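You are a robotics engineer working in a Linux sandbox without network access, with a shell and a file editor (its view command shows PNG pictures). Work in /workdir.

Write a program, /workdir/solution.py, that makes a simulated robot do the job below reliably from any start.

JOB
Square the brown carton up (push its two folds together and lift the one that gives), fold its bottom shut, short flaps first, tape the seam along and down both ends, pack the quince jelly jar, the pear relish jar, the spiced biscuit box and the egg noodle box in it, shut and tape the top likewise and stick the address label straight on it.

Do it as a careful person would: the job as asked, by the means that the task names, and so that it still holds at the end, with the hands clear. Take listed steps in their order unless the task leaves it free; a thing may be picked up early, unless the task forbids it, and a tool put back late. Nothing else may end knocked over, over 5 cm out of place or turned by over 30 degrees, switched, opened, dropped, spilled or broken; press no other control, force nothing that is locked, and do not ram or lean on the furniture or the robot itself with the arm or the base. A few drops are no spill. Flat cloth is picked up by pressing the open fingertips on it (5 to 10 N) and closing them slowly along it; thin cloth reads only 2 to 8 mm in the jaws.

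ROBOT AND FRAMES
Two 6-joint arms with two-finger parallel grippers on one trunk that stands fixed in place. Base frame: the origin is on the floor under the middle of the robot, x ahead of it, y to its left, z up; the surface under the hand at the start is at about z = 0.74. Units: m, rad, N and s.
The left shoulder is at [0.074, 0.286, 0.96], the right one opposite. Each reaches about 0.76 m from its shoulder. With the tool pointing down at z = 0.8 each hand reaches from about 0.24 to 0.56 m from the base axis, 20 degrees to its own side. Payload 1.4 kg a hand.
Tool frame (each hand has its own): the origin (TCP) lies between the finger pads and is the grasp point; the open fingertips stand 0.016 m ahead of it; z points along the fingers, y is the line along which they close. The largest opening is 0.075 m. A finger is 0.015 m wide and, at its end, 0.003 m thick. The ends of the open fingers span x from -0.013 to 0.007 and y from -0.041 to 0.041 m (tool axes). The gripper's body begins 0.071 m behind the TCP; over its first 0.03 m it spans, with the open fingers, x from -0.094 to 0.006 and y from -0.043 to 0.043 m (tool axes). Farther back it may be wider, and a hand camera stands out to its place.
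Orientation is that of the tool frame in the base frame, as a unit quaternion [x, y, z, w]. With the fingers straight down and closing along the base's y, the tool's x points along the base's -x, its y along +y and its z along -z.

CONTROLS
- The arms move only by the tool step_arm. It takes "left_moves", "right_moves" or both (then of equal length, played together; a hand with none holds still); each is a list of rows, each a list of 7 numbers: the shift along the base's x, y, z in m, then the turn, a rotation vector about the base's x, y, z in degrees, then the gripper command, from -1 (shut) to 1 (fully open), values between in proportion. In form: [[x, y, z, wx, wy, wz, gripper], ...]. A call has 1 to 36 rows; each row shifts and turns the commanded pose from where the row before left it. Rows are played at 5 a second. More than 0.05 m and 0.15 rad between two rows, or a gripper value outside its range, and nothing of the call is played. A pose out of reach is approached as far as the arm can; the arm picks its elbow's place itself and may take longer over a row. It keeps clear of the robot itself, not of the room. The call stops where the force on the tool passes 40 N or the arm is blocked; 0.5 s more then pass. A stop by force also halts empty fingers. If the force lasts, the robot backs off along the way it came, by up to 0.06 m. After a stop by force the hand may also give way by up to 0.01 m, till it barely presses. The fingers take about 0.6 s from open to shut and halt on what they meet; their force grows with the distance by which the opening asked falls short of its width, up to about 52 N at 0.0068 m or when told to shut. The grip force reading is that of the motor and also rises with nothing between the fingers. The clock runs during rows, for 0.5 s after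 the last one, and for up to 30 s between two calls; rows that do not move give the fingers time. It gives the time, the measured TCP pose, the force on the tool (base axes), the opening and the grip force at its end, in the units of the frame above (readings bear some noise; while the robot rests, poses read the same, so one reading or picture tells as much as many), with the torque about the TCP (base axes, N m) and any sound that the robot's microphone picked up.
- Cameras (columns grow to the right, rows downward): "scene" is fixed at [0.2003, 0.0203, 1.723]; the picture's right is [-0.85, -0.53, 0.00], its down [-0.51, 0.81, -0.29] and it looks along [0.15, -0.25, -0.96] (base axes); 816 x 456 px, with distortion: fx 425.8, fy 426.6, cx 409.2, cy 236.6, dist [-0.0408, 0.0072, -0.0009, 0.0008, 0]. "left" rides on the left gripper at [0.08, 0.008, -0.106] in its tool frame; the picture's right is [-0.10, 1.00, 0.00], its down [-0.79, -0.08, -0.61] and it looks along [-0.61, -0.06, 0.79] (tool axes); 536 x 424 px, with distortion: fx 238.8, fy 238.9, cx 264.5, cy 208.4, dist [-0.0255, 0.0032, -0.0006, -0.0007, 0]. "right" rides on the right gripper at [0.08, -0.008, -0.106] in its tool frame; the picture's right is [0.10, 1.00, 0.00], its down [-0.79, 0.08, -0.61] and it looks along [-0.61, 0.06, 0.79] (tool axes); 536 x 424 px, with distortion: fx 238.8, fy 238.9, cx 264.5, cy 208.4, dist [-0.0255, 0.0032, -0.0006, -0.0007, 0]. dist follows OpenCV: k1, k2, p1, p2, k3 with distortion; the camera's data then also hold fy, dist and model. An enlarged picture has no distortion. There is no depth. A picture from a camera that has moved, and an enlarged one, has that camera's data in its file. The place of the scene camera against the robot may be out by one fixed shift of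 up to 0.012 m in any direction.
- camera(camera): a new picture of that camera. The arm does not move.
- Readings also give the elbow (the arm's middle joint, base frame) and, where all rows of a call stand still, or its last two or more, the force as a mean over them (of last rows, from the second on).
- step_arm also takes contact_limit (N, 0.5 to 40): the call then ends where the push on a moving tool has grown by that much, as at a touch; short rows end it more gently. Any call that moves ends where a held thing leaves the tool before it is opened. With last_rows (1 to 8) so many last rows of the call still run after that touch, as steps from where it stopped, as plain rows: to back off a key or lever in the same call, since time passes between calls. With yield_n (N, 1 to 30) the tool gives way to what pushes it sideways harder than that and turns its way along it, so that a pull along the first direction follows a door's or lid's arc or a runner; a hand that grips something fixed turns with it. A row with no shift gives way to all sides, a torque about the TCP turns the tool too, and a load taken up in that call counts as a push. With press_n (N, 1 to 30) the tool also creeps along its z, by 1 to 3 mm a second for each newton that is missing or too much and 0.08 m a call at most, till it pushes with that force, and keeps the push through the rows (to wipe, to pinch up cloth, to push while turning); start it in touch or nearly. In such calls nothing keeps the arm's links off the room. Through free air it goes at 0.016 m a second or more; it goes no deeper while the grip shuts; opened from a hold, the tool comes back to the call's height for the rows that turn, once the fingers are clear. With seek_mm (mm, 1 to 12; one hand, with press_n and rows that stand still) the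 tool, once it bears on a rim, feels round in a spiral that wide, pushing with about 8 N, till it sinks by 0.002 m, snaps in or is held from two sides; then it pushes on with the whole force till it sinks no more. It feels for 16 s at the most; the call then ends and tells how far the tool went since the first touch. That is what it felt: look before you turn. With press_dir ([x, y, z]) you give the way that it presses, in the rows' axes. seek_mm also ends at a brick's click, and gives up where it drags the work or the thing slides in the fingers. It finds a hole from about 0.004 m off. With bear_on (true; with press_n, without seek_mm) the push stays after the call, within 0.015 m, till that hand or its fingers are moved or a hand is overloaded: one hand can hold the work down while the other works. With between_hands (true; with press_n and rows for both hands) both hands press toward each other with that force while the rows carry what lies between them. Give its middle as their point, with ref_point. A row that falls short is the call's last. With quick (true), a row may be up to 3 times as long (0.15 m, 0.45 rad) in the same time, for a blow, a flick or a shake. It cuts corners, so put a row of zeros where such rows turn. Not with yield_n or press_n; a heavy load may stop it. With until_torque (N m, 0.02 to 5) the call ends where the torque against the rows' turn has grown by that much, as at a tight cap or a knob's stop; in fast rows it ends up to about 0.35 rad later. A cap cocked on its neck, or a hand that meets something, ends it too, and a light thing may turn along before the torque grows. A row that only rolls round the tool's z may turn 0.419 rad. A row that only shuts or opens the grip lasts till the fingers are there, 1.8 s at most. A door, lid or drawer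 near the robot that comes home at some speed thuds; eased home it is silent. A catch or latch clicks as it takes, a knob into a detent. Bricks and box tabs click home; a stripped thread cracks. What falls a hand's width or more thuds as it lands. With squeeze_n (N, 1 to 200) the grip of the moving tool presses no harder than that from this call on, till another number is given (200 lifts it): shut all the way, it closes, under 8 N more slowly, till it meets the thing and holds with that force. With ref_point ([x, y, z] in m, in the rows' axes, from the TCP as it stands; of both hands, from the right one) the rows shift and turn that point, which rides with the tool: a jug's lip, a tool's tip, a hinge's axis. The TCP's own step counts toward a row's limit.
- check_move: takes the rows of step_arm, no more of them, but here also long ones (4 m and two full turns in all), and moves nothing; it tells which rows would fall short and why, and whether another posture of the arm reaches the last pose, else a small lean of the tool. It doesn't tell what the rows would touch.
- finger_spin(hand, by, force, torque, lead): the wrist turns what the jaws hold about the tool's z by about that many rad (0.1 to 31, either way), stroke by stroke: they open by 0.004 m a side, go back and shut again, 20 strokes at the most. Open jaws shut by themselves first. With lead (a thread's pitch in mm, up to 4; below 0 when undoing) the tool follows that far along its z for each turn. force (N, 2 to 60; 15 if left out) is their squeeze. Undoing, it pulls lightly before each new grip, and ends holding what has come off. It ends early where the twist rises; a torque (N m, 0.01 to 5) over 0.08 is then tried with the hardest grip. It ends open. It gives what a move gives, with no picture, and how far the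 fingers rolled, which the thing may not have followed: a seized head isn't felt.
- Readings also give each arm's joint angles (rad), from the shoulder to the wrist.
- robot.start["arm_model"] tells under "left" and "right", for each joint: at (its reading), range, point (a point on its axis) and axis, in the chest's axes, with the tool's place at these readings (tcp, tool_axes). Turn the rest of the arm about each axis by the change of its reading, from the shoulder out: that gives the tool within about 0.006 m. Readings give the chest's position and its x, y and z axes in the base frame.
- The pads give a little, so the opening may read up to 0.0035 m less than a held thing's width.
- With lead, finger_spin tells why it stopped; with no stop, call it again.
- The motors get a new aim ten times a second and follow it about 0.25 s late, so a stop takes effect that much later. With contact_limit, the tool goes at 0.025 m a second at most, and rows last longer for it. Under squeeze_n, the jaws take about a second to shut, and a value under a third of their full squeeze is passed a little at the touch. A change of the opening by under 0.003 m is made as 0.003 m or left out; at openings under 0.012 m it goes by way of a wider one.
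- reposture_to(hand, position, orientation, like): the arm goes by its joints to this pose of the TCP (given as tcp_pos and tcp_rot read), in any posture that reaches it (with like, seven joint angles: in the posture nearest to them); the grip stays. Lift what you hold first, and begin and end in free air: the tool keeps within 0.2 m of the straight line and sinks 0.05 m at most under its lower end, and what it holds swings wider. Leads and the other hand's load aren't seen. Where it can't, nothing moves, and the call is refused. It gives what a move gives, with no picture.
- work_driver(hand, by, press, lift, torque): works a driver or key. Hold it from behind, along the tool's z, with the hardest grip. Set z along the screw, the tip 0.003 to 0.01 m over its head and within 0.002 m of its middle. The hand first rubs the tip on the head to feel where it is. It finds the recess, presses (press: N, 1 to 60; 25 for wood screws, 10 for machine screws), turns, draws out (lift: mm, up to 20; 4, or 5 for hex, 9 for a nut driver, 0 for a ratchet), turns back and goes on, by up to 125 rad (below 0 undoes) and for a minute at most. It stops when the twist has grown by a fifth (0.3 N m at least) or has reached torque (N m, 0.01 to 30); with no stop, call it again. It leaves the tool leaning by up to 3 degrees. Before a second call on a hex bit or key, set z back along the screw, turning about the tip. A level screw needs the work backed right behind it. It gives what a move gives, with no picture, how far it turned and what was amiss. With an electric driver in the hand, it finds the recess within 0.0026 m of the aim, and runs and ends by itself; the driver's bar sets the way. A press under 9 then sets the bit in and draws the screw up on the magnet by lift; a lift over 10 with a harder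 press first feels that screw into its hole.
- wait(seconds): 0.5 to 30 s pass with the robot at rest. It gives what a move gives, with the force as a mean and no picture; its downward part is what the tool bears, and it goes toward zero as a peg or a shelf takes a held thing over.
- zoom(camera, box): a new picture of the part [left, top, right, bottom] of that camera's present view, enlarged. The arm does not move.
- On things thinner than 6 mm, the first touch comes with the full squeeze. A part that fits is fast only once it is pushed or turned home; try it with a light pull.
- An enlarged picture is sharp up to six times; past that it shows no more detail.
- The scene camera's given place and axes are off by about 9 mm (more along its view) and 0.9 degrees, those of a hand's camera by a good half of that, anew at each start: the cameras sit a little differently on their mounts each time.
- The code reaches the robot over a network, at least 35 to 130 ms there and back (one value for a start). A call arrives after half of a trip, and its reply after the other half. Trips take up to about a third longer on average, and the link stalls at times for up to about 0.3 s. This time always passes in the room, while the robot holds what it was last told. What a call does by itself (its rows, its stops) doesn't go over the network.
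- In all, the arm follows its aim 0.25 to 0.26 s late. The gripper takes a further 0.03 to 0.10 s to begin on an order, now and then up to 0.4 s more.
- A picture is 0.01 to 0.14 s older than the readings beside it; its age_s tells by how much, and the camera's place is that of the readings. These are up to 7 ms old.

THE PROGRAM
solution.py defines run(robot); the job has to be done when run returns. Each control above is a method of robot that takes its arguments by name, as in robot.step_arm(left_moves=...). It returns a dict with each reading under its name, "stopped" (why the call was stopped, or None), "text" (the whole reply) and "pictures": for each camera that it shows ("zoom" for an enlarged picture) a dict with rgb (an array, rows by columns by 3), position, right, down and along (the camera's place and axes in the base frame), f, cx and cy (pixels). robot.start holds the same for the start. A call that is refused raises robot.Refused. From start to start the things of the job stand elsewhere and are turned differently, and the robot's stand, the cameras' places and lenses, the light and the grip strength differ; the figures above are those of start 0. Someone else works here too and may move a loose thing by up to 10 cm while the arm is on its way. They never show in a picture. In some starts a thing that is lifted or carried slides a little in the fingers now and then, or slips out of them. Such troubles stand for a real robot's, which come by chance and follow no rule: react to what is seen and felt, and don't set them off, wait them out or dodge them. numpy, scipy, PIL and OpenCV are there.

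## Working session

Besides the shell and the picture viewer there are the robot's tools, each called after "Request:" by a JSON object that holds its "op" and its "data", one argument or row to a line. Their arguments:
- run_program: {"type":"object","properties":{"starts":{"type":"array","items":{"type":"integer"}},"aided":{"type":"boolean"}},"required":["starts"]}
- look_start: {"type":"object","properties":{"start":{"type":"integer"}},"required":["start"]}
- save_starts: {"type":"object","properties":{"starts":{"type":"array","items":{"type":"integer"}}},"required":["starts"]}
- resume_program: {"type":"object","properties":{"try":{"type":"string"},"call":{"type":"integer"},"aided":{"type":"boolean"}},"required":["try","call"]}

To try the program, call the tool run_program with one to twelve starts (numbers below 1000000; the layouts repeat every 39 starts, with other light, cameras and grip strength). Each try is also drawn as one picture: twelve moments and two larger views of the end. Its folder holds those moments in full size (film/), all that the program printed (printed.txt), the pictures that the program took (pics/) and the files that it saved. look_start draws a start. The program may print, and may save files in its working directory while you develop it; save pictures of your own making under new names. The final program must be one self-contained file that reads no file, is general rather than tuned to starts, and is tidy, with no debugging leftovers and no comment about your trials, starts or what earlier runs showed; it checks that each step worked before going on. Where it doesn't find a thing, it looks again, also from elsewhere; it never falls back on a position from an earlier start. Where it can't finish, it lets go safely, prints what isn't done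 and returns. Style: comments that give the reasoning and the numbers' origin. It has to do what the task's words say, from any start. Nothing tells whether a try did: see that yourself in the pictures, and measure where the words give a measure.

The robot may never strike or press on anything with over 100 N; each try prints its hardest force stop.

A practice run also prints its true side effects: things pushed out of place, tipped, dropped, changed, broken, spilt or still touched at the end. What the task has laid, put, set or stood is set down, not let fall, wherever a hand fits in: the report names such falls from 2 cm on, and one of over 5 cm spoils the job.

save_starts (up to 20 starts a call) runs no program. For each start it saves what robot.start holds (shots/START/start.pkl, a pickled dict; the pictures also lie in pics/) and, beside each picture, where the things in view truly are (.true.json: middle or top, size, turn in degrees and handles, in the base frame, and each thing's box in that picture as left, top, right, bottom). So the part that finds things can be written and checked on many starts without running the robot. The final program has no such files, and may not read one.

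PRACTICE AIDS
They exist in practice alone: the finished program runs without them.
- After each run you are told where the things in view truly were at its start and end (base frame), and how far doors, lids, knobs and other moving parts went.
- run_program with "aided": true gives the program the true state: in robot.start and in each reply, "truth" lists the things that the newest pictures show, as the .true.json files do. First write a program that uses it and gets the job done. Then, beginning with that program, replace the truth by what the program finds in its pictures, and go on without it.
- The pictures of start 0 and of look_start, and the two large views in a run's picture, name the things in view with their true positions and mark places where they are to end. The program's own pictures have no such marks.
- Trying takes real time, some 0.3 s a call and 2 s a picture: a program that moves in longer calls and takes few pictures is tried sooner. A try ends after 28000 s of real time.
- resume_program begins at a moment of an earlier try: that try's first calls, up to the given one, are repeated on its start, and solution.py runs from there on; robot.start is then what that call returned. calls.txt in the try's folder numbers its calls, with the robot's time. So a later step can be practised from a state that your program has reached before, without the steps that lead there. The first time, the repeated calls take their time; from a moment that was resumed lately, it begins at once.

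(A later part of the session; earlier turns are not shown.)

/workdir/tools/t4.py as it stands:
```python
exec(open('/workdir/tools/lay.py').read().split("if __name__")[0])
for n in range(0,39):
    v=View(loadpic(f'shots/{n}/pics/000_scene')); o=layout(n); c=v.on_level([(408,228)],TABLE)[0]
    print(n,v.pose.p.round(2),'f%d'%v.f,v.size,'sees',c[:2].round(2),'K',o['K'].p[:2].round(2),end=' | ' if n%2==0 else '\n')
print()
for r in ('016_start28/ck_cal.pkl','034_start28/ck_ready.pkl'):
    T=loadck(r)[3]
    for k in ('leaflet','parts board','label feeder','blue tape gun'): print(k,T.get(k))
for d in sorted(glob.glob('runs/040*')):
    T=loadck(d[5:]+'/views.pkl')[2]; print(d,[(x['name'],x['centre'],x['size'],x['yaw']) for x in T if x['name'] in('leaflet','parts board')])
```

```bash
cd /workdir; cat src/e_sight.py src/f_things.py
```

```text
# ---------------------------------------------------------------- seeing
# Every thing has a model of boxes and cans. It is first sought by its colour in a map of the
# table, and its edges are then fitted to those in the pictures of any or all of the cameras.

def tints(rgb):
    """ln(red / green), ln(blue / green) and ln(green); shade changes little but the last."""
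    red, green, blue = np.moveaxis(np.log(rgb.astype(np.float32) + 8), -1, 0)
    return np.stack([red - green, blue - green, green], -1)


# Ranges of the three tints, wide enough for sun, shade and the cameras' colour casts.
PAINTS = {
    "table": ((-0.3, 0.07), (-0.45, -0.07), (3.2, 5.6)),
    "tan": ((0.09, 0.75), (-0.95, -0.2), (3.0, 9)),
    "amber": ((0.05, 9), (-9, -0.65), (0, 9)),
    "red": ((0.85, 9), (-9, 0.1), (0, 9)),
    "card": ((-0.02, 0.2), (-0.28, 0.1), (4.4, 9)),
    "lid": ((-0.04, 0.7), (-9, 0.04), (2.5, 9)),
    "teal": ((-9, -0.35), (-0.55, 0.2), (2.4, 9)),
    "purple": ((0.2, 9), (0.3, 9), (0, 9)),
    "blue": ((-1.2, -0.02), (0.08, 9), (2.9, 9)),
    "orange": ((0.04, 1.2), (-9, -0.12), (3.0, 9)),
    "white": ((-0.08, 0.16), (-0.18, 0.15), (5.0, 9)),
    "black": ((-0.2, 0.3), (-0.3, 0.3), (0, 4.65)),
    "glare": ((-0.1, 0.2), (-0.3, 0.2), (5.3, 9)),
}


def painted(colours, paint):
    """How surely (0 to 1) tints are of a paint."""
    if paint == "not table":
        return 1 - painted(colours, "table")
    if " or " in paint:
        return np.max([painted(colours, each) for each in paint.split(" or ")], 0)
    low, high = np.array(PAINTS[paint], np.float32).T
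    inside = np.minimum(colours - low, high - colours) / np.float32([0.05, 0.08, 0.3])
    return np.clip(0.5 + inside, 0, 1).prod(-1)


def colours_at(view, pixels):
    return tints(cv2.remap(view.rgb, pixels.astype(np.float32), None, cv2.INTER_LINEAR, borderMode=cv2.BORDER_REPLICATE))


def visible(view, points, others=()):
    """Which points are in the picture and hidden neither by an arm nor by the shapes others."""
    pixels = view.project(points)
    shown = ((pixels > 2) & (pixels < np.subtract(view.size, 3))).all(1)
    away = points[shown] - view.pose.p
    depth = np.linalg.norm(away, axis=1)
    rays = away / depth[:, None]
    to_balls = view.blockers[:, :3] - view.pose.p
    along = rays @ to_balls.T
    free = ~((along > 0) & (along < depth[:, None])
             & ((to_balls ** 2).sum(1) - along ** 2 < view.blockers[:, 3] ** 2)).any(1)
    for shape in others:
        free &= shape.cast(view.pose.p, rays)[0] > depth - 0.006
    shown[shown] = free & (rays @ view.pose.R[:, 2] > 0.3)
    return shown


CELL = 0.005
MAP = np.stack(np.meshgrid(np.arange(0.1, 0.95, CELL), np.arange(-0.95, 0.55, CELL), indexing="ij"), -1)


def colour_map(views, paint, height, others=()):
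    """For each cell of the map, at a height, the share of the views that show a paint, unless the shapes others hide it."""
    points = np.dstack([MAP, np.full(MAP.shape[:2], height)])
    total, count = np.zeros(MAP.shape[:2]), np.full(MAP.shape[:2], 0.3)
    for view in views:
        shown = visible(view, points[::2, ::2].reshape(-1, 3), others).reshape(points[::2, ::2].shape[:2])
        shown = np.kron(shown, np.ones((2, 2)))[:len(MAP), :MAP.shape[1]] * (1 if view.arm else 2)
        total += shown * painted(colours_at(view, view.project(points)), paint)
        count += shown
    return (total / count).astype(np.float32)


def patches(shares, size, yaws, near, reach, count):
    """The (x, y, yaw) at which a rectangle best covers a patch of a map and nothing around it."""
    cells = np.arange(-int(norm(size) / 2 / CELL) - 5, int(norm(size) / 2 / CELL) + 6) * CELL
    grid = np.stack(np.meshgrid(cells, cells, indexing="ij"), -1)
    scores = []
    for yaw in yaws:
        beyond = (np.abs(grid @ rot(Z, yaw)[:2, :2]) - np.divide(size, 2)).max(-1)
        inside, ring = beyond < 0, (beyond > 0.004) & (beyond < 0.022)
        scores.append(cv2.filter2D(shares, -1, inside / inside.sum() - 0.7 * ring / ring.sum()))
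    scores, found = np.array(scores), []
    if near is not None:
        scores[:, np.linalg.norm(MAP - near[:2], axis=-1) > reach] = -9
    for _ in range(count):
        k, i, j = np.unravel_index(scores.argmax(), scores.shape)
        if scores[k, i, j] > 0.15:
            found.append(vec(*MAP[i, j], yaws[k]))
        scores[:, np.linalg.norm(MAP - MAP[i, j], axis=-1) < min(0.04, 0.8 * min(size))] = -9
    return found


def border(shares, width, nearest, farthest):
    """The (x, y, yaw) of the line, about along y, behind which the shares rise the most, and by how much."""
    grid = np.stack(np.meshgrid(np.arange(-0.08, 0.081, CELL), np.arange(-width / 2, width / 2, CELL), indexing="ij"), -1)
    found = []
    for yaw in np.arange(-6, 6.1, 0.5):
        behind = grid @ vec(cos(yaw), sin(yaw))
        kernel = np.clip(behind / CELL, -1, 1) * (np.abs(behind) < 0.02)
        rise = cv2.filter2D(shares, -1, 2 * kernel / np.abs(kernel).sum(), borderType=cv2.BORDER_CONSTANT)
        rise[(MAP[..., 0] < nearest) | (MAP[..., 0] > farthest)] = 0
        found.append(((*MAP.reshape(-1, 2)[rise.argmax()], yaw), rise.max()))
    return max(found, key=lambda f: f[1])


class Outline:
    """The edges of a model that one view can show, and the picture's edges across each of them."""

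    STEP = 0.0005

    def __init__(self, view, shapes, others, spacing):
        self.view, eye = view, view.pose.p
        edges = [shape.edges(eye, spacing) for shape in shapes]
        self.shares = [shares for shares, _ in edges]
        points, along = self.place(shapes), np.vstack([along for _, along in edges])
        depth = np.linalg.norm(points - eye, axis=1)
        side = np.cross((points - eye) / depth[:, None], along)
        length = np.linalg.norm(side, axis=1)
        side /= length[:, None] + 1e-9
        # A ray on either side of an edge tells if it is an outline, a crease, or hidden.
        hits = []
        for sign in (-1, 1):
            rays = (points + 0.0005 * sign * side - eye) / depth[:, None]
            depths, normals = map(np.array, zip(*(shape.cast(eye, rays) for shape in shapes)))
            first, each = depths.argmin(0), np.arange(len(rays))
            hits.append((depths[first, each] - depth, normals[first, each], first))
        (gap_a, normal_a, part_a), (gap_b, normal_b, part_b) = hits
        paints = np.array([shape.paint or "" for shape in shapes])
        smooth = ((np.maximum(gap_a, gap_b) < 0.007) & ((normal_a * normal_b).sum(1) > 0.9)
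                  & (paints[part_a] == paints[part_b]))
        paints = paints[np.where(gap_a < gap_b, part_a, part_b)]
        self.kept = ((np.abs(np.minimum(gap_a, gap_b)) < 0.007) & ~smooth & (length > 0.25) & (paints != "")
                     & visible(view, points, others))
        rim = np.maximum(gap_a, gap_b) > 1
        self.side = (side * np.where(gap_a < gap_b, 1, -1)[:, None])[self.kept]
        self.points, self.along, self.paints, self.rim = (a[self.kept] for a in (points, along, paints, rim))
        self.weights = np.where(rim, 1, 0.5)[self.kept] * length[self.kept]
        self.pixel = float(np.median(depth)) / view.f

    def place(self, shapes):
        return np.vstack([shape.pose @ (shares * shape.half) for shape, shares in zip(shapes, self.shares)])

    def profiles(self, reach, blur):
        """For each point, how well an edge of the picture fits at each offset across the outline."""
        view, count = self.view, round(reach / self.STEP)
        pixels = view.project(self.points)
        across = (view.project(self.points + self.STEP * self.side) - pixels)[:, None] * np.arange(-count, count + 1)[:, None]
        colours = np.mean([colours_at(view, view.project(self.points + slide * self.along)[:, None] + across)
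                           for slide in (-0.002, -0.0007, 0.0007, 0.002)], 0)
        half = max(1, round(self.pixel / self.STEP))
        change = np.roll(colours, half, 1) - np.roll(colours, -half, 1)
        strength = cv2.blur((change ** 2 * np.float32([3, 3, 1])).sum(-1), (half | 1, 1))
        peaks = (strength >= np.roll(strength, 1, 1)) & (strength > np.roll(strength, -1, 1))
        peaks[:, :half + 1] = peaks[:, -half - 1:] = False
        own = np.zeros(strength.shape, np.float32)
        for paint in set(self.paints):
            own[self.paints == paint] = painted(colours[self.paints == paint], paint)
        inner, outer = np.roll(own, 2 * half + 1, 1), np.roll(own, -2 * half - 1, 1)
        fitting = peaks * strength / (strength + 0.02) * (0.15 + 0.85 * inner) * (1 - 0.35 * outer * self.rim[:, None])
        width = math.hypot(blur, 0.6 * self.pixel) / self.STEP
        bell = np.exp(-0.5 * (np.arange(-int(3 * width), int(3 * width) + 1) / width) ** 2)
        spread = fitting * 0
        for offset, height in enumerate(bell, -int(3 * width)):
            spread = np.maximum(spread, height * np.roll(fitting, offset, 1))
        return spread


class Fit:
    """The values at which model(values), a list of shapes, best fits the views' edges.

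    spread is how far each value may be from the guess. quality is the share of the model's
    visible edges that were found, evidence their length beyond what chance would give, and doubt
    how far each value could still be out."""

    def __init__(self, model, guess, spread, views, others=(), spacing=0.008):
        guess, spread = np.array(guess, float), np.array(spread, float)
        self.values, self.quality, self.evidence, self.doubt = guess, 0.0, 0.0, spread
        chance = np.random.default_rng(0)
        for share, blur in ((1, 0.003), (0.35, 0.0016), (0.12, 0.0009)):
            shapes = model(self.values)
            self.outlines = [o for o in (Outline(view, shapes, others, spacing) for view in views) if len(o.points) > 5]
            if not self.outlines:
                return
            nudged = [model(self.values + 0.01 * step) for step in np.diag(spread)]
            slopes = np.vstack([np.transpose([((o.place(n)[o.kept] - o.points) * o.side).sum(1) / 0.01 for n in nudged])
                                for o in self.outlines])
            reach = min(0.07, 0.007 + 2.2 * share * np.linalg.norm(slopes, axis=1).max())
            profiles = np.vstack([o.profiles(reach, blur) for o in self.outlines])
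            weights = np.concatenate([o.weights / math.sqrt(1 + o.pixel / 0.001) for o in self.outlines])
            length, weights = weights.sum() * spacing, weights / weights.sum()
            rows, so_far = np.arange(len(profiles)), (self.values - guess) / spread

            def found(steps):
                columns = np.rint(steps @ slopes.T / Outline.STEP).astype(int) + profiles.shape[1] // 2
                return profiles[rows, np.clip(columns, 0, profiles.shape[1] - 1)]

            # Random search, narrowing on the best few; a slight pull keeps unseen values at the guess.
            steps = chance.normal(size=(int(2500 * share), len(guess))) * share
            steps[0] = 0
            for scale in share * 0.6 * 0.68 ** np.arange(9):
                scores = found(steps) @ weights - 0.003 * ((steps + so_far) ** 2).sum(1)
                best = steps[np.argsort(-scores)[:12]]
                jitter = chance.normal(size=(30, 12, len(guess))) * (chance.random((30, 12, len(guess))) < 0.55)
                steps = np.vstack([best, *(best + scale * jitter)])
            self.values = self.values + best[0] * spread
        support = found(best[:1])[0] * weights
        self.quality = float(support.sum())
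        self.evidence = length * (self.quality - 0.2)
        # Each 3 cm of edge that was found counts as one measurement good to 1.5 mm.
        knowledge = (slopes.T * support) @ slopes * length / 0.03 / 0.0015 ** 2
        self.doubt = spread * np.sqrt(np.diag(np.linalg.inv(knowledge + np.eye(len(guess)))))

    def contrast(self):
        """How surely (0 to 1) the colours 5 mm inside the outline differ from those outside; across wood grain they do not."""
        sure, weights = [], []
        for o in self.outlines:
            pixels = o.view.project(o.points + o.side * vec(-0.007, -0.005, -0.003, 0.003, 0.005, 0.007)[:, None, None])
            inner, outer = colours_at(o.view, pixels).reshape(2, 3, -1, 3).mean(1)
            change = (inner - outer) ** 2 @ (3, 3, 0.5)
            sure.append(change / (change + 0.15))
            weights.append(o.weights * o.rim + 1e-9)
        return np.average(np.concatenate(sure), weights=np.concatenate(weights))


# ---------------------------------------------------------------- the things on the table
# Sizes are measured in calibrated pictures. Each thing's frame lies under its middle.

def level(x, y, yaw, z=0.0):
    return Pose((x, y, z), rot(Z, yaw))


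def moved(pose, shapes):
    copies = [copy.copy(shape) for shape in shapes]
    for shape in copies:
        shape.pose = pose @ shape.pose
    return copies


def block(size, paint, x=0.0, y=0.0, z=0.0):
    return Box(Pose((x, y, z + size[2] / 2)), size, paint)


def can(radius, height, paint, x=0.0, y=0.0, z=0.0):
    return Can(Pose((x, y, z + height / 2)), radius, height, paint)


class Thing:
    """A rigid thing standing on a level. It looks the same after a turn by period.

    patch tells how to seek it in a colour map: paint, height, size and the patch's middle."""

    def __init__(self, name, parts, patch, floor=BOARD, period=180, weight=0.0, middle=(0, 0, 0.03)):
        self.name, self.parts, self.patch, self.floor, self.period = name, parts, patch, floor, period
        self.weight, self.middle = weight, vec(*middle)
        self.pose, self.dropped = None, False

    @property
    def balls(self):
        return np.vstack([part.balls() for part in self.parts if part.half.min() > 0.002])

    @property
    def shapes(self):
        return [] if self.pose is None else moved(self.pose, self.parts)

    @property
    def place(self):
        return vec(*self.pose.p[:2], heading(self.pose.R[:, 0]))

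    def model(self, values):
        return moved(level(*values, self.floor), self.parts)

    def fit(self, views, guess, others=(), spread=(0.012, 0.012, 8)):
        fit = Fit(self.model, guess, spread, views, others, spacing=max(0.005, max(self.patch[2]) / 30))
        inside = vec(*fit.values[:2], self.floor + self.patch[1] / 2, 0)[None]
        if any(shape.gaps(inside) < -0.002 for shape in others):
            fit.quality = fit.evidence = 0.0  # it has latched on to another thing
        return fit

    def seek(self, views, others=(), near=None, reach=9, count=4):
        """The best fit among so many places where its colours are, or None."""
        paint, height, size, *offset = self.patch
        yaws = np.arange(0, 180, 10) if self.period else [0]
        shares = colour_map(views, paint, self.floor + height, others if self.weight else ())
        cells = np.column_stack([MAP.reshape(-1, 2), np.tile((self.floor + height / 2, 0), (shares.size, 1))])
        for shape in others:
            shares[shape.gaps(cells).reshape(shares.shape) < -0.001] = 0
        fits = []
        for x, y, yaw in patches(shares, size, yaws, near, reach, count):
            for turned in range(0, max(self.period, 1), 180):
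                at = level(x, y, yaw + turned) @ -vec(*(offset or (0, 0)), 0)
                fits.append(self.fit(views, (*at[:2], yaw + turned), others))
        return max((fit for fit in fits if fit.quality), key=lambda fit: fit.evidence, default=None)

    def put(self, fit):
        """Of the turns that look alike, it keeps the one nearest to what it had."""
        x, y, yaw = fit.values
        before = yaw if self.pose is None else self.place[2]
        self.pose = level(x, y, before + wrap(yaw - before, self.period) if self.period else 0, self.floor)


class Good(Thing):
    """A thing to be packed, which may topple if it is dropped.

    ways are how it can rest, upright first, each as its size, parts, patch and period. In the others
    it is righted by a quarter turn about its y axis that brings x to the top, or by two such turns."""

    def __init__(self, name, ways, weight):
        super().__init__(name, None, None, weight=weight)
        self.ways = ways
        self.rest(0)

    def rest(self, way):
        self.way = way
        self.size, self.parts, self.patch, self.period = self.ways[way]

    def fit(self, *args):
        """Wood has a jar's colours and its grain has edges; but its contrast is about 0.4, and a good's 0.8 or more."""
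        fit = super().fit(*args)
        if fit.quality:
            share = min(1, fit.contrast() / 0.8) ** 2
            fit.quality, fit.evidence = share * fit.quality, share * fit.evidence
        return fit


def jar():
    parts = [can(0.0245, 0.052, "amber or red"), can(0.0232, 0.0095, "lid", z=0.0585)]
    lying = moved(Pose((-0.034, 0, 0.025), rot(Y, 90)), parts)
    return Good("a jar", [((0.05, 0.05, 0.068), parts, ("amber or red", 0.047, (0.045, 0.045)), 0),
                          ((0.068, 0.05, 0.05), lying, ("amber or red", 0.032, (0.062, 0.045)), 360)], 1.6)


def packet(name, paint, *sizes):
    return Good(name, [(size, [block(size, paint)], (paint, size[2] - 0.011, size[:2]), 180) for size in sizes], 0.8)


def slab(name, size):
    return Thing(name, [block(size, "tan")], ("not table", size[2], size[:2]), floor=TABLE)


# The tape gun lies on its side; x runs along its handle toward the roller.
ROLLER = vec(0.1425, -0.052, 0.029)
HUB = (0.03, 0.01)
GUN = [block((0.12, 0.024, 0.028), "blue", -0.094, -0.0175, 0.015), can(0.0535, 0.047, "orange or glare", *HUB, 0.005),
       can(0.036, 0.002, "blue or glare", *HUB, 0.052), can(0.01, 0.051, "black", *ROLLER[:2], 0.003),
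       block((0.05, 0.04, 0.047), None, 0.12, -0.018, 0.005)]

# The label lies on its feeder and overhangs it toward -x.
LABEL = vec(0.114, 0.076, 0.0002)
FEEDER = [block((0.1065, 0.118, 0.073), "black", 0.031), block(LABEL, "white", z=0.0745)]

# The instruction card is a tent of two sheets, with its origin under the middle of its front edge.
CARD = [Box(Pose((0.0965 + 0.048 * side, 0, 0.1325), rot(Y, -20 * side)), (0.003, 0.44, 0.282)) for side in (-1, 1)]

# The carton: half its length and half its width between the creases, and its walls' height.
LONG, WIDE, DEEP = 0.095, 0.0675, 0.101
SHEET, FLAP = 0.0035, 0.0685
SIDES = "left", "right", "near", "far"


class Carton:
    """Its pose lies in the middle of the rim that is worked on, with x along the long walls to
    the right and z out of that end. skew (degrees) shifts the far wall to the right. folds are
    that end's flap angles, from 0 (open) to 90 (shut); floored says that the other end is shut."""

    def __init__(self, pose, skew=0.0, floored=False):
        self.pose, self.skew, self.floored = pose, skew, floored
        self.folds = dict.fromkeys(SIDES, 0.0)

    def but(self, **changes):
        """A copy with other flap angles (by side), pose, skew or floored."""
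        other = copy.copy(self)
        other.folds = {side: changes.pop(side, angle) for side, angle in self.folds.items()}
        other.__dict__.update(changes)
        return other

    @property
    def across(self):
        """The direction of the short walls in its own axes."""
        return vec(sin(self.skew), cos(self.skew), 0)

    def flap(self, side, angle=None):
        """A flap's frame: on its crease, with y out of its outer face and z along it."""
        angle = self.folds[side] if angle is None else angle
        sign = 1 if side in ("right", "far") else -1
        if side in ("left", "right"):
            # The short flaps are creased lower by the sheet's thickness, to lie under the long ones.
            middle, out = sign * LONG * X - 0.004 * Z, sign * cross(self.across, Z)
        else:
            middle, out = sign * WIDE * self.across, sign * Y
        along, out_now = Z * cos(angle) - out * sin(angle), out * cos(angle) + Z * sin(angle)
        return self.pose @ Pose(middle + out * SHEET / 2, np.column_stack([cross(out_now, along), out_now, along]))

    def leaf(self, side, angle=None):
        width = 2 * (WIDE if side in ("left", "right") else LONG) - 0.005
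        return Box(self.flap(side, angle) @ Pose(FLAP / 2 * Z), (width, SHEET, FLAP), "tan")

    @property
    def walls(self):
        """The walls with what is at the other end: open flaps or the floor."""
        shapes = []
        for side in SIDES:
            crease = self.flap(side, 0)
            width, height = (2 * WIDE, DEEP - 0.008) if side in ("left", "right") else (2 * LONG, DEEP)
            shapes.append(Box(crease @ Pose(-height / 2 * Z), (width, SHEET, height), "tan"))
            if not self.floored:
                shapes.append(Box(crease @ Pose(-(height + FLAP / 2) * Z), (width - 0.005, SHEET, FLAP), "tan"))
        if self.floored:
            shapes.append(Box(self.pose @ Pose((0.002 - DEEP) * Z), (2 * LONG + SHEET, 2 * WIDE + SHEET, 0.008), "tan"))
        return shapes

    def without(self, *sides):
        return self.walls + [self.leaf(side) for side in SIDES if side not in sides]

    @property
    def shapes(self):
        return self.without()

    @property
    def lying(self):
        return self.pose.R[2, 2] < 0.5

    @property
    def lowest(self):
        return min(shape.corners()[:, 2].min() for shape in self.walls)

    def resting(self, skew=None):
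        """A copy set on the table; if it lies, another skew leaves the lower wall in its place."""
        other = self.but(skew=self.skew if skew is None else skew)
        if self.lying:
            other.pose = other.pose + (self.flap("near").p - other.flap("near").p)
        other.pose = other.pose + (TABLE - other.lowest) * Z
        return other

    def varied(self, x, y, yaw, skew, *folds):
        """A copy shifted, turned about the upright, skewed and folded by so much more."""
        pose = self.pose.turned(rot(Z, yaw), self.pose @ (-DEEP / 2 * Z)) + (x, y, 0)
        other = self.but(pose=pose, **{side: self.folds[side] + more for side, more in zip(SIDES, folds)})
        return other.resting(self.skew + skew)
```

```bash
cd /workdir; cat src/g_shop.py src/m_job.py
```

```text
# ---------------------------------------------------------------- the robot at its table

def lean(azimuth, tilt, roll=0):
    """Tool axes that point tilt degrees off straight down toward an azimuth; unrolled, the camera is behind."""
    ahead = rot(Z, azimuth) @ X
    return axes(ahead * sin(tilt) - Z * cos(tilt), x=-ahead * cos(tilt) - Z * sin(tilt)) @ rot(Z, -roll)


def at_point(point, R, at):
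    """The pose with axes R that brings its point at to a point of the room."""
    return Pose(point - R @ at, R)


def foremost(R, direction, width=0.0):
    """The point of the fingers' ends (tool axes) that leads when they go in a direction."""
    corners = np.array([[x, y * (width / 2 + 0.003), TIP[2]] for x in (-0.008, 0.006) for y in (1, -1)])
    ahead = corners @ R.T @ direction
    return corners[ahead > ahead.max() - 0.0005].mean(0)


def bearing(arm, point):
    return heading(point - vec(0.06, -0.3 * arm.side, 0))


def steps(start, end, step):
    """Values after start up to end, at most step apart."""
    return np.linspace(start, end, 2 + int(abs(end - start) / step))[1:]


SEEN = 0.3  # share of its edges from which a thing counts as found; chance fits stay below it


class Shop:
    """The robot and what it knows of the things before it."""

    def __init__(self, robot):
        self.rig = Rig(robot)
        self.left, self.right = self.rig.arms
        self.goods = [packet("the biscuit box", "teal", (0.075, 0.048, 0.056), (0.075, 0.056, 0.048), (0.056, 0.048, 0.075)),
                      packet("the noodle box", "purple", (0.06, 0.044, 0.066), (0.066, 0.06, 0.044), (0.066, 0.044, 0.06)),
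                      jar(), jar()]
        self.feeder = Thing("the label feeder", FEEDER, ("white", 0.075, LABEL[:2]), period=360)
        self.gun = Thing("the tape gun", GUN, ("blue", 0.045, (0.12, 0.035), -0.094, -0.0175), period=360,
                         weight=5.4, middle=(0.005, 0, 0.029))
        self.card = Thing("the card", CARD, None)
        self.board = slab("the parts board", (0.21, 0.33, 0.008))
        self.gun_board = slab("the tape gun's board", (0.15, 0.33, 0.008))
        self.things = [*self.goods, self.feeder, self.gun, self.card, self.board, self.gun_board]
        self.carton = self.edge = self.gun_home = self.label_plan = None
        self.maybe = []  # the states that the carton may be left in, should the present step break off
        self.shunned = []  # the arms and postures in which the robot has stopped during that step

    def room(self, *without):
        """The shapes of all things but the carton and those named."""
        return [shape for thing in self.things if thing not in without for shape in thing.shapes]

    def all(self, *without):
        return self.room(*without) + (self.carton.shapes if self.carton else [])

    def around(self, thing):
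        """The shapes that may hide a thing, and blocks where it is not to be sought: off the table and in the carton."""
        shapes = self.all(thing, *(good for good in self.goods if good.dropped))
        shapes += moved(self.edge, [block((0.4, 3, 0.05), None, x=-0.2)])
        return shapes + moved(self.carton.pose, [block((2 * LONG, 2 * WIDE, DEEP), None, z=-DEEP)] * self.carton.floored)

    def other(self, arm):
        return self.left if arm is self.right else self.right

    def mate(self, arm, pose=None, width=None):
        """Balls round the other arm, as it stands or with its hand in a pose."""
        other = self.other(arm)
        balls = np.vstack(arm_balls(other, other.goal if pose is None else other.solve(pose), width))
        balls[-15:, 3] += 0.018  # the robot keeps the arms farther off each other's wrists and links
        return balls

    def floor_under(self, place):
        spot = vec(*place[:2], TABLE + 0.004, 0)[None]
        return BOARD if min(board.shapes[0].gaps(spot) for board in (self.board, self.gun_board)) < 0 else TABLE

    # ---- moving

    def rank(self, arm, options, boxes=None, mate=True):
        """The score and key of the option (key, stations) that leaves the joints and the hand the most room.

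        A station is a pose, the jaws' opening, and the boxes that the fingertips may touch in it.
        mate says if the other arm stays as it stands, or lists its balls station by station.
        The score is 1 or more where there is room enough, and below 0 where the hand would brush something."""
        boxes = self.room() if boxes is None else boxes
        mates = mate if isinstance(mate, list) else [self.mate(arm) if mate else None]
        reached = []
        for key, stations in options:
            postures = [inverse(arm.side, pose) for pose, *_ in stations]
            reached.append((min(map(arm.room, postures)), key, stations, postures))
        best = -0.6, None
        for room, key, stations, postures in sorted(reached, key=lambda r: -r[0]):
            score = 1.0 + min(room, 0.4) if room > 0.15 else 1.15 * room / 0.15
            for q, (_, width, *touched), others in zip(postures, stations, itertools.cycle(mates)):
                if room < 0 or score <= best[0]:
                    break
                gap = clearance(arm, q, boxes, others, width, [TABLE_TOP, *touched])
                score = min(score, 1.0 + 10 * (gap - 0.012) if gap > 0.012 else gap / 0.012)
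            else:
                score -= 0.15 * sum(which is arm and np.abs(postures - q).max(1).min() < 0.15 for which, q in self.shunned)
                best = max(best, (score, key), key=lambda b: b[0])
        return best

    def choose(self, arm, options, boxes=None, mate=True):
        self.score, key = self.rank(arm, options, boxes, mate)
        if key is None:
            raise Trouble(f"the {arm.name} hand has no room to work")
        return key

    def go(self, arm, goal, grip=None):
        """Take a hand through free air to a pose or to joint angles; grip is set on the way."""
        end = arm.solve(goal) if isinstance(goal, Pose) else goal
        if arm.adrift:
            self.rig.take_aim(arm)
        grip0, arm.grip = arm.grip, max(arm.grip, grip or 0)
        try:
            path = find_way(arm, arm.goal, end, [TABLE_TOP, *self.all()], self.mate(arm))
        finally:
            arm.grip = grip0
        self.rig.play({arm: path}, grips=None if grip is None else {arm: grip})

    def go_both(self, goal, grip):
        """Take each hand to its goal(arm); the left makes way first if it is where the right has to go."""
        if ball_gap(self.mate(self.left, goal(self.right), grip), self.mate(self.right)) < 0.03:
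            self.park(self.left)
        for arm in (self.right, self.left):
            self.go(arm, goal(arm), grip)

    def back_off(self, arm):
        """Draw a hand away from what it may touch: up, back or between, whichever is the clearest."""
        boxes, others = [TABLE_TOP, *self.all()], self.mate(arm)
        back, out = -arm.target.R[:, 2], rot(Z, bearing(arm, arm.target.p)) @ X
        ways = [0.04 * unit(way) for way in (Z, back, Z + 0.9 * back, Z - out, Z + 0.6 * X, Z - arm.side * Y)]

        def ease(way):
            postures = [inverse(arm.side, arm.target + way * share) for share in (0.3, 0.6, 1)]
            if min(map(arm.room, postures)) < 0:
                return -9
            return sum(min(0.03, clearance(arm, q, boxes, others)) for q in postures)

        for wanted in (0.04, 0.015, 0.015, 0.015):
            best = int(np.argmax([ease(way) for way in ways]))
            if ease(ways[best]) == -9 or clearance(arm, arm.goal, boxes, others) > wanted:
                return
            try:
                self.rig.move(arm, arm.target + ways[best], step=0.01)
            except Stopped:
                del ways[best]

    def park(self, arm):
        self.go(arm, PARKED + arm.offset)

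    def face(self, arm, point, distance=0.2, turned=0):
        """Point a free hand at a place, which its camera then sees above the fingers."""
        options = []
        for azimuth in range(-40, 41, 20):
            for tilt in (15, 30, 45, 60):
                R = lean(bearing(arm, point) + turned + azimuth, tilt)
                options += [(pose, [(pose, arm.grip)]) for pose in (at_point(point, R @ rot(Z, a), distance * Z) for a in (-90, 0, 90))]
        self.go(arm, self.choose(arm, options, self.all()))

    # ---- looking

    def glance(self, point, radius):
        """Pictures of a place by each camera that has it in view; the scene's is enlarged."""
        views = []
        for arm in (None, *self.rig.arms):
            lens = self.rig.preview(arm)
            middle, depth = lens.project(point), (point - lens.pose.p) @ lens.pose.R[:, 2]
            half = radius * lens.f / max(depth, 0.05)
            if depth > 0.03 and (np.abs(middle - np.divide(lens.size, 2)) < np.divide(lens.size, 2) + half / 2).all():
                box = np.r_[np.maximum(middle - half, 0), np.minimum(middle + half, lens.size)]
                if arm is None or depth < 0.6:
                    views.append(self.rig.look(arm, None if arm else box))
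        return views

    def viewpoints(self, point, arms, radius=0.2):
        """Pictures of a place as the cameras stand, and then more and more by the free arms."""
        views = self.glance(point, radius)
        yield views
        for turned in (0, -45, 45):
            for arm in arms:
                try:
                    self.face(arm, point, 0.24, turned)
                except Trouble:
                    continue
                views = views + self.glance(point, radius)
                yield views

    def survey(self):
        """Calibrate, and find the table's front edge and all that stands on it."""
        views = calibrate(self.rig)
        table = colour_map(views, "table", TABLE)
        self.edge = level(*border(table, 1.2, 0.1, 0.5)[0], TABLE)
        # The card stands beyond the boards, which are 0.33 m deep.
        line, rise = border(colour_map(views, "card", TABLE) - table, 0.42, self.front(0) + 0.3, self.front(0) + 0.6)
        self.card.pose = level(*line, TABLE) if rise > 0.25 else None
        flat = Thing("the carton", [block((0.325, 0.238, 0.009), "tan")], ("tan", 0.009, (0.325, 0.238)), TABLE)
        # Where a thing is not found in the pictures so far, the hands look over the table part by part.
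        places = [(arm, vec(x, y, TABLE)) for x in (0.42, 0.6)
                  for arm, y in ((self.right, -0.55), (self.left, 0.1), (self.right, -0.2))]
        for thing in (self.feeder, self.gun, *self.goods, self.board, self.gun_board, flat):
            on_it = {self.board: [self.feeder, *self.goods], self.gun_board: [self.gun]}.get(thing)
            near = (np.mean([each.pose.p for each in on_it], 0), 0.08) if on_it else ()
            near = (self.feeder.pose.p, 0.33) if thing in self.goods else near
            while not (fit := thing.seek(views, self.room(), *near)) or fit.quality < SEEN:
                if not places:
                    raise Trouble(f"{thing.name} is not to be seen")
                arm, place = places.pop(0)
                self.face(arm, place, 0.3)
                views += self.glance(place, 0.25)
            thing.put(fit)
        # Flat, the carton lies on a long wall to the left and a short one to the right, 2 degrees from shut.
        x, y, yaw = flat.place
        pose = level(x, y, wrap(yaw + 90, 180) - 90) @ Pose(-DEEP / 2 * Y, rot(X, 90))
        self.carton = Carton(pose, 88).resting()

    def front(self, y):
        """The x of the table's front edge."""
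        return (self.edge.p @ self.edge.R[:, 0] - y * self.edge.R[1, 0]) / self.edge.R[0, 0]

    def find(self, thing, *arms):
        """Look where a thing is now, with the free arms if need be; True if it is where it was."""
        before, others = thing.place, self.around(thing)
        for views in self.viewpoints(thing.pose.p, arms):
            fit = thing.fit(views, before, others)
            if fit.quality < 1.5 * SEEN:
                sought = thing.seek(views, others, before, 0.3)
                fit = sought if sought and sought.evidence > 1.2 * fit.evidence else fit
            if thing.weight and thing.floor != self.floor_under(fit.values):
                thing.floor = self.floor_under(fit.values)
                fit = thing.fit(views, fit.values, others)
            self.fit = fit
            if fit.quality > SEEN and fit.doubt[:2].max() < 0.002:
                thing.put(fit)
                return norm(fit.values[:2] - before[:2]) < 0.015
        raise Trouble(f"{thing.name} is not to be seen")

    def see_held(self, arm):
        """Look how a thing lies in the jaws, in whose plane it may have slid; False if it is not there."""
        thing, hold = arm.load, arm.hold

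        def slid(values):
            return Pose((values[0], 0, values[1]), rot(Y, values[2])) @ hold

        views, arm.held = self.glance(arm.pose @ hold @ thing.middle, 0.2), arm.held[:0]
        for spread in (vec(0.003, 0.003, 3), vec(0.012, 0.01, 12)):
            fit = self.fit = Fit(lambda values: moved(arm.pose @ slid(values), thing.parts), np.zeros(3), spread, views, self.all(), 0.005)
            if fit.quality > 1.3 * SEEN:
                break
        arm.carry(thing, slid(fit.values) if fit.quality > SEEN else hold)
        return fit.quality > SEEN

    def fit_carton(self, guess, views, shift, skew, folds):
        """Fit a carton's place (within about shift), its skew and its flaps (within so many degrees)."""
        spread = [shift, shift, 400 * shift, skew] + [folds.get(side, 0.01) for side in SIDES]
        fit = Fit(lambda values: guess.varied(*values).shapes, np.zeros(8), spread, views, self.room(), 0.01)
        fit.carton = guess.varied(*fit.values)
        return fit

    def seek_carton(self, guesses, views, shift, skew, folds):
        """The fit of the first guess, unless another is clearly better. While all are poor, it looks ever farther off."""
        ring = [0.075 * vec(cos(angle), sin(angle), 0) for angle in range(0, 360, 45)]
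        best = None
        for spread, shifts, enough in ((shift, [0], 1.6), (0.02, [0], 1.5), (0.04, [0], 1.3), (0.025, ring, 0)):
            for guess, by in itertools.product(guesses, shifts):
                fit = self.fit_carton(guess.but(pose=guess.pose + by), views, spread, skew, folds)
                fit.merit = fit.quality - 0.04 * (guess is not guesses[0]) - 0.04 * (spread != shift)
                best = fit if best is None or fit.merit > best.merit else best
            if best.quality > enough * SEEN:
                break
        return best

    def see_carton(self, *arms, guesses=(), shift=0.008, skew=0.01, **folds):
        """Look how the carton is now, with the free arms if need be; it is like one of the guesses, or as it was."""
        guesses = guesses or [self.carton]
        for views in self.viewpoints(np.mean([guess.pose @ (-0.3 * DEEP * Z) for guess in guesses], 0), arms):
            fit = self.seek_carton(guesses, views, shift, skew, folds)
            if fit.quality > 1.3 * SEEN and fit.doubt[:2].max() < 0.002 and fit.doubt[2:4].max() < 1.5:
                break
        self.fit = fit
        if fit.quality < SEEN:
            raise Trouble("the carton is not to be seen")
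        self.carton = fit.carton
        return self.carton

    def carton_moved(self, *arms, **folds):
        """A last look before the carton is touched."""
        before = self.carton.pose
        return norm(self.see_carton(*arms, **folds).pose.p - before.p) > 0.008


# ---------------------------------------------------------------- the job
# Every step starts from the state that it finds, so one that breaks off is simply begun again
# once the hands are clear and the things have been looked at.

def stand_to_fold(shop):
    stand_up(shop, work_place(shop))


def stand_to_pack(shop):
    stand_up(shop, pack_place(shop))


def park_both(shop):
    for arm in shop.rig.arms:
        shop.park(arm)


FOLDING = [start_folds, fold_shut]
TAPING = [tape_seam, tape_end, change_ends, tape_end, lay_gun_down]
JOB = [("find the things", [Shop.survey]),
       ("square the carton up", [open_carton, stand_to_fold, square_up]),
       ("fold its bottom shut", FOLDING),
       ("tape its bottom", TAPING),
       ("turn it over", [lay_over, stand_to_pack]),
       ("pack the goods", [find_goods] + [pack_next] * len(SLOTS)),
       ("fold its top shut", FOLDING),
       ("tape its top", TAPING),
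       ("put the tape gun back", [return_gun]),
       ("stick the label on", [take_label, lay_label, press_label]),
       ("take the hands away", [park_both])]
ATTEMPTS = 6


def clear_hands(shop):
    """Stop pressing, let go of flaps, draw both hands back, and put down what they carry."""
    rig = shop.rig
    # The jaws get a second to show if they still hold their load.
    with contextlib.suppress(Stopped):
        rig.play({arm: [arm.q] * 5 for arm in rig.arms},
                 grips={arm: min(WIDEST, arm.width + 0.014) for arm in rig.arms if not arm.load})
    for arm in rig.arms:
        arm.pinch = None
        if lost_load(arm):
            thing, fell = arm.load, arm.pose @ arm.hold
            thing.pose = level(*fell.p[:2], heading(fell.R[:, 0]), thing.floor)
            arm.carry(None)
            thing.dropped = True
            if thing in shop.goods and (np.abs(shop.carton.pose.inv() @ fell.p) < (LONG, WIDE, 9)).all():
                print(f"{thing.name} has fallen into the carton")
                thing.pose = None
    for arm in sorted(rig.arms, key=lambda arm: -arm.pose.p[2]):
        shop.back_off(arm)
    for arm in sorted(rig.arms, key=lambda arm: bool(arm.load)):
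        if arm.load and arm.source:
            set_down(shop, arm, arm.source)
        shop.park(arm)


def take_stock(shop):
    """Look at all that a trouble may have changed."""
    if shop.carton:
        free = [arm for arm in shop.rig.arms if not arm.load]
        skew = 0.01 if shop.carton.floored else 5
        shop.see_carton(*free, guesses=shop.maybe, shift=0.015, skew=skew, **dict.fromkeys(SIDES, 6))
        if free:
            shop.face(free[0], shop.carton.pose.p, 0.2)
        shop.see_carton(*free, guesses=[shop.carton, *(guess.but(pose=shop.carton.pose) for guess in shop.maybe
                                                       if guess.lying == shop.carton.lying)], skew=skew, **dict.fromkeys(SIDES, 6))
        find_goods(shop)
        park_both(shop)


def carry_out(shop, step):
    """Do a step, again if need be; True if it has worked."""
    shop.maybe, shop.shunned = [], []
    for attempt in range(ATTEMPTS):
        try:
            if attempt:
                clear_hands(shop)
                take_stock(shop)
            step(shop)
            return True
        except Exception as trouble:  # a Trouble, a refused call, or a state that the step has no answer to
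            print(f"{step.__name__}: {trouble}")
            shop.shunned += [(arm, arm.q) for arm in shop.rig.arms if isinstance(trouble, Stopped)]
            troubled(shop)
    return False


def run(robot):
    shop = Shop(robot)
    for number, (_, job_steps) in enumerate(JOB):
        if not all(carry_out(shop, step) for step in job_steps):
            print("Not done:", "; ".join(name for name, _ in JOB[number:]))
            carry_out(shop, clear_hands)
            return
    print("The job is done.")
```

```bash
cd /workdir; cat /tmp/t4.py /tmp/dv.py /tmp/ev.py tools/vw.py exp/drop.py
```

```text
exec(open('/tmp/ev.py').read())
import time
runs=sorted(os.path.basename(d) for d in glob.glob('/workdir/runs/059_start*'))
def setup(run,e,E):
    s,views=case(run,e['n'],10)
    see=[x for x in E if x['kind']=='see' and x['n']<=e['n']][-1]; s.carton=s.carton.but(pose=level(*see['p'][:2],see['yaw'],see['p'][2]))
    known=[]
    for x in E:
        if x['kind']=='find' and e['n']-22<x['n']<e['n'] and x['who']=='find_goods' and x['place'][0]>s.front(x['place'][1])+0.02 and x['q']>0.4:
            t=jar() if 'jar' in x['name'] else copy.copy([g for g in s.goods if g.name==x['name']][0])
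            if 'jar' in x['name']: t.rest(int(x['place'][2]!=0))
            t.pose=level(*x['place'],s.floor_under(x['place'])); known+=t.shapes
    for g in s.goods: g.dropped=True
    return s,views,s.around(None)+known
def search(s,good,views,others,before):
    found=[]
    for way,good.floor in itertools.product(range(len(good.ways)),(BOARD,TABLE)):
        good.rest(way)
        fit=good.seek(views,others,before,0.5,6)
        if fit and s.floor_under(fit.values)==good.floor: found.append((round(fit.quality+0.03*(way==0),2),way,good.floor,fit))
    return sorted(found,key=lambda f:-f[0])
def one(run):
    R=[]; E=events(run); L=open(f'/workdir/runs/{run}/printed.txt').read()
    for e in E:
        if e['kind']=='drop':
            s,views,others=setup(run,e,E); t=time.time()
            f=search(s,jar(),views,others,vec(0.38,-0.05,0))
            txt=f"{run[9:]}@{e['n']} {time.time()-t:.0f}s "+' '.join(f'{q}/w{w}/{x.values.round(2)}' for q,w,_,x in f[:3])+'   old: '+re.sub(r'array|[ \[\]]','',e['text'])[:70]
            img=show(views[-4:],[vec(*f[0][3].values[:2],0.77) if f else vec(0.38,-0.05,0.77)],run,half=0.07,size=110)[:,:440]; img=np.ascontiguousarray(img)
            cv2.putText(img,txt.split()[0]+(f' {f[0][0]} w{f[0][1]}' if f else ''),(2,12),0,0.45,(255,255,0),1)
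            R.append((txt,img))
    return R
if __name__=='__main__':
    import multiprocessing as mp
    R=sum(mp.get_context('fork').Pool(2).map(one,runs,1),[])
    for t,_ in R: print(t)
    T=[i for _,i in R]; T+=[T[0]*0]*(-len(T)%3); cv2.imwrite('/workdir/view/m.png',np.vstack([np.hstack(T[k:k+3]) for k in range(0,len(T),3)])[...,::-1])
exec(open('/workdir/tools/vw.py').read())
def case(run,n,back=12):
    import glob
    cks=sorted(glob.glob(f'/workdir/runs/{run}/ck_*.pkl')); ck=[c for c in cks if int(c.split('ck_')[1][:4])<=n][-1]
    s=pickle.load(open(ck,'rb'))[0]; s.shunned=[]
    for arm in s.rig.arms:
        arm.read=PARKED.copy(); arm.aim=forward(arm.side,arm.read); arm.lead=arm.lead*0; arm.trim=arm.trim*0; arm.carry(None)
    return s,views_of(run,s,n-back,n)
def show(views,points,name,half=0.09,size=200):
    rows=[]
    for p in points:
        T=[]
        for v in views[:8]:
            u=v.project(p); h=half*v.f/max(0.05,norm(p-v.pose.p))
            M=np.array([[size/2/h,0,size/2-u[0]*size/2/h],[0,size/2/h,size/2-u[1]*size/2/h]])
            T.append(cv2.warpAffine(v.rgb,M,(size,size)))
        T+=[T[0]*0]*(8-len(T)); rows.append(np.hstack(T))
    return np.vstack(rows)
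exec(open('/tmp/dv.py').read())
import re,functools,os
def nums(s): return [float(x) for x in re.findall(r'-?\d+\.?\d*',s)]
def events(run):
    out=[]
    for l in open(f'/workdir/runs/{run}/log.txt'):
        m=re.match(r'\[(\d+) \d+s\] FIND (.*) q=([\d.]+) \[(.*?)\] moved \[(.*?)\] <(\w+)',l)
        if m: out.append(dict(kind='find',n=int(m[1]),name=m[2],q=float(m[3]),place=np.array(nums(m[4])),moved=np.array(nums(m[5])),who=m[6]))
        m=re.match(r'\[(\d+) \d+s\] DROPPED (.*)',l)
        if m: out.append(dict(kind='drop',n=int(m[1]),text=m[2]))
        m=re.match(r'\[(\d+) \d+s\] SEE .* p=\[(.*?)\] yaw=(\S+)',l)
        if m: out.append(dict(kind='see',n=int(m[1]),p=np.array(nums(m[2])),yaw=float(m[3])))
    return out
def before(run,n):
    """first call of the pictures that end at call n without a move in between"""
    c={int(x[0]):x[-1] for x in (l.split() for l in open(f'/workdir/runs/{run}/calls.txt')) if x and x[0].isdigit()}
    k=n
    while c.get(k-1) in('camera','zoom') and n-k<2: k-=1
    return k
def contrast(fit,shapes):
    tot=w=0; per=[]
    for o in fit.outlines:
        P=o.place(shapes)[o.kept][o.rim]; S=o.side[o.rim]; W=o.weights[o.rim]
        if not len(P): continue
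        col=lambda ds: np.mean([colours_at(o.view,o.view.project(P+d*S)[None])[0] for d in ds],0)
        d2=((col((-0.003,-0.005,-0.007))-col((0.003,0.005,0.007)))**2*(3,3,0.5)).sum(1)
        c=d2/(d2+0.15); per.append(round(float(c@W/W.sum()),2)); tot+=c@W; w+=W.sum()
    return tot/max(w,1e-9),per
exec(open('/workdir/tools/ckl.py').read())
import json
from PIL import Image
def views_of(run,shop,first,last):
    """true views of calls first..last; the arms' postures come from the hand cameras' files nearest in time"""
    c=[l.split() for l in open(f'/workdir/runs/{run}/calls.txt') if l.strip() and l.strip()[0].isdigit()]
    pic=[int(x[0]) for x in c if x[-1] in('camera','zoom')]
    fs=sorted(glob.glob(f'/workdir/runs/{run}/pics/*.png'),key=lambda f:int(f.split('/')[-1].split('_')[0]))[3:]
    def raw(f):
        d=json.load(open(f[:-4]+'.json')); d=d.get('camera',d) if isinstance(d.get('camera'),dict) else d; d['rgb']=np.array(Image.open(f).convert('RGB')); return d
    st={h:View(raw(f'/workdir/runs/{run}/pics/000_{h}.png')) for h in('left','right')}
    mounts={h:Pose(vec(0.08,0.008*(1 if h=='left' else -1),-0.106),np.column_stack([unit(v) for v in(((-0.10,1,0),(-0.79,-0.08,-0.61),(-0.61,-0.06,0.79)) if h=='left' else((0.10,1,0),(-0.79,0.08,-0.61),(-0.61,0.06,0.79)))])) for h in('left','right')}
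    out=[]
    for n,f in zip(pic,fs):
        if not first<=n<=last: continue
        for arm in shop.rig.arms:
            near=[(abs(m-n-0.6),g) for m,g in zip(pic,fs) if g.endswith(arm.name+'.png') and abs(m-n)<=2]
            if near:
                U,_,W=np.linalg.svd(mounts[arm.name].R); m=Pose(mounts[arm.name].p,U@W)
                arm.read=inverse(arm.side,View(raw(min(near)[1])).pose@m.inv()); arm.aim=forward(arm.side,arm.read); arm.lead=arm.lead*0; arm.trim=arm.trim*0
        arm={'left':shop.left,'right':shop.right}.get(f[:-4].split('_')[-1])
        out.append(shop.rig.aimed(View(raw(f),arm),arm))
    return out

_put_in0, DROPS = put_in, {}
def put_in(shop, slot, grip):
    right = shop.right; good = right.load
    rng = DROPS.setdefault('rng', np.random.default_rng(int(1e6 * abs(shop.feeder.pose.p[0]))))
    if id(good) not in DROPS:
        DROPS[id(good)] = 1
        if rng.random() < (0.85 if 'jar' in good.name else 0.3):
            rim = shop.carton.pose
            goal = rim @ slot.tool + 0.18 * Z + 0.018 * (rim.R @ slot.frame.R[:, 0])
            q = inverse(1, goal)
            if right.room(q) < 0: q = right.solve(goal.turned(rot(rim.R[:, 1], 12), goal.p - 0.03 * Z))
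            path = find_way(right, right.goal, q, [TABLE_TOP, *shop.all()], shop.mate(right))
            outside = [k for k, q in enumerate(path) if min(w.gaps(np.r_[forward(1, q).p[:2], 0.78, 0][None])[0] for w in shop.carton.walls) < 0.06]
            row = int(rng.integers(0, max(1, outside[0] if outside else len(path))))
            if row: shop.rig.play({right: path[:row]})
            fell = right.pose @ right.hold
            print(f'staged drop of {good.name} at row {row}/{len(path)} from {fell.p.round(3)} tilt {math.degrees(math.acos(min(1, fell.R[2, 2]))):.0f}')
            shop.rig.play({right: [right.goal]}, grips={right: 0.075}); shop.rig.play({right: [right.goal] * 3}, grips={right: 0.075})
            right.forget_aim(); right.grip = 0.075
            raise Trouble('staged')
    return _put_in0(shop, slot, grip)
```

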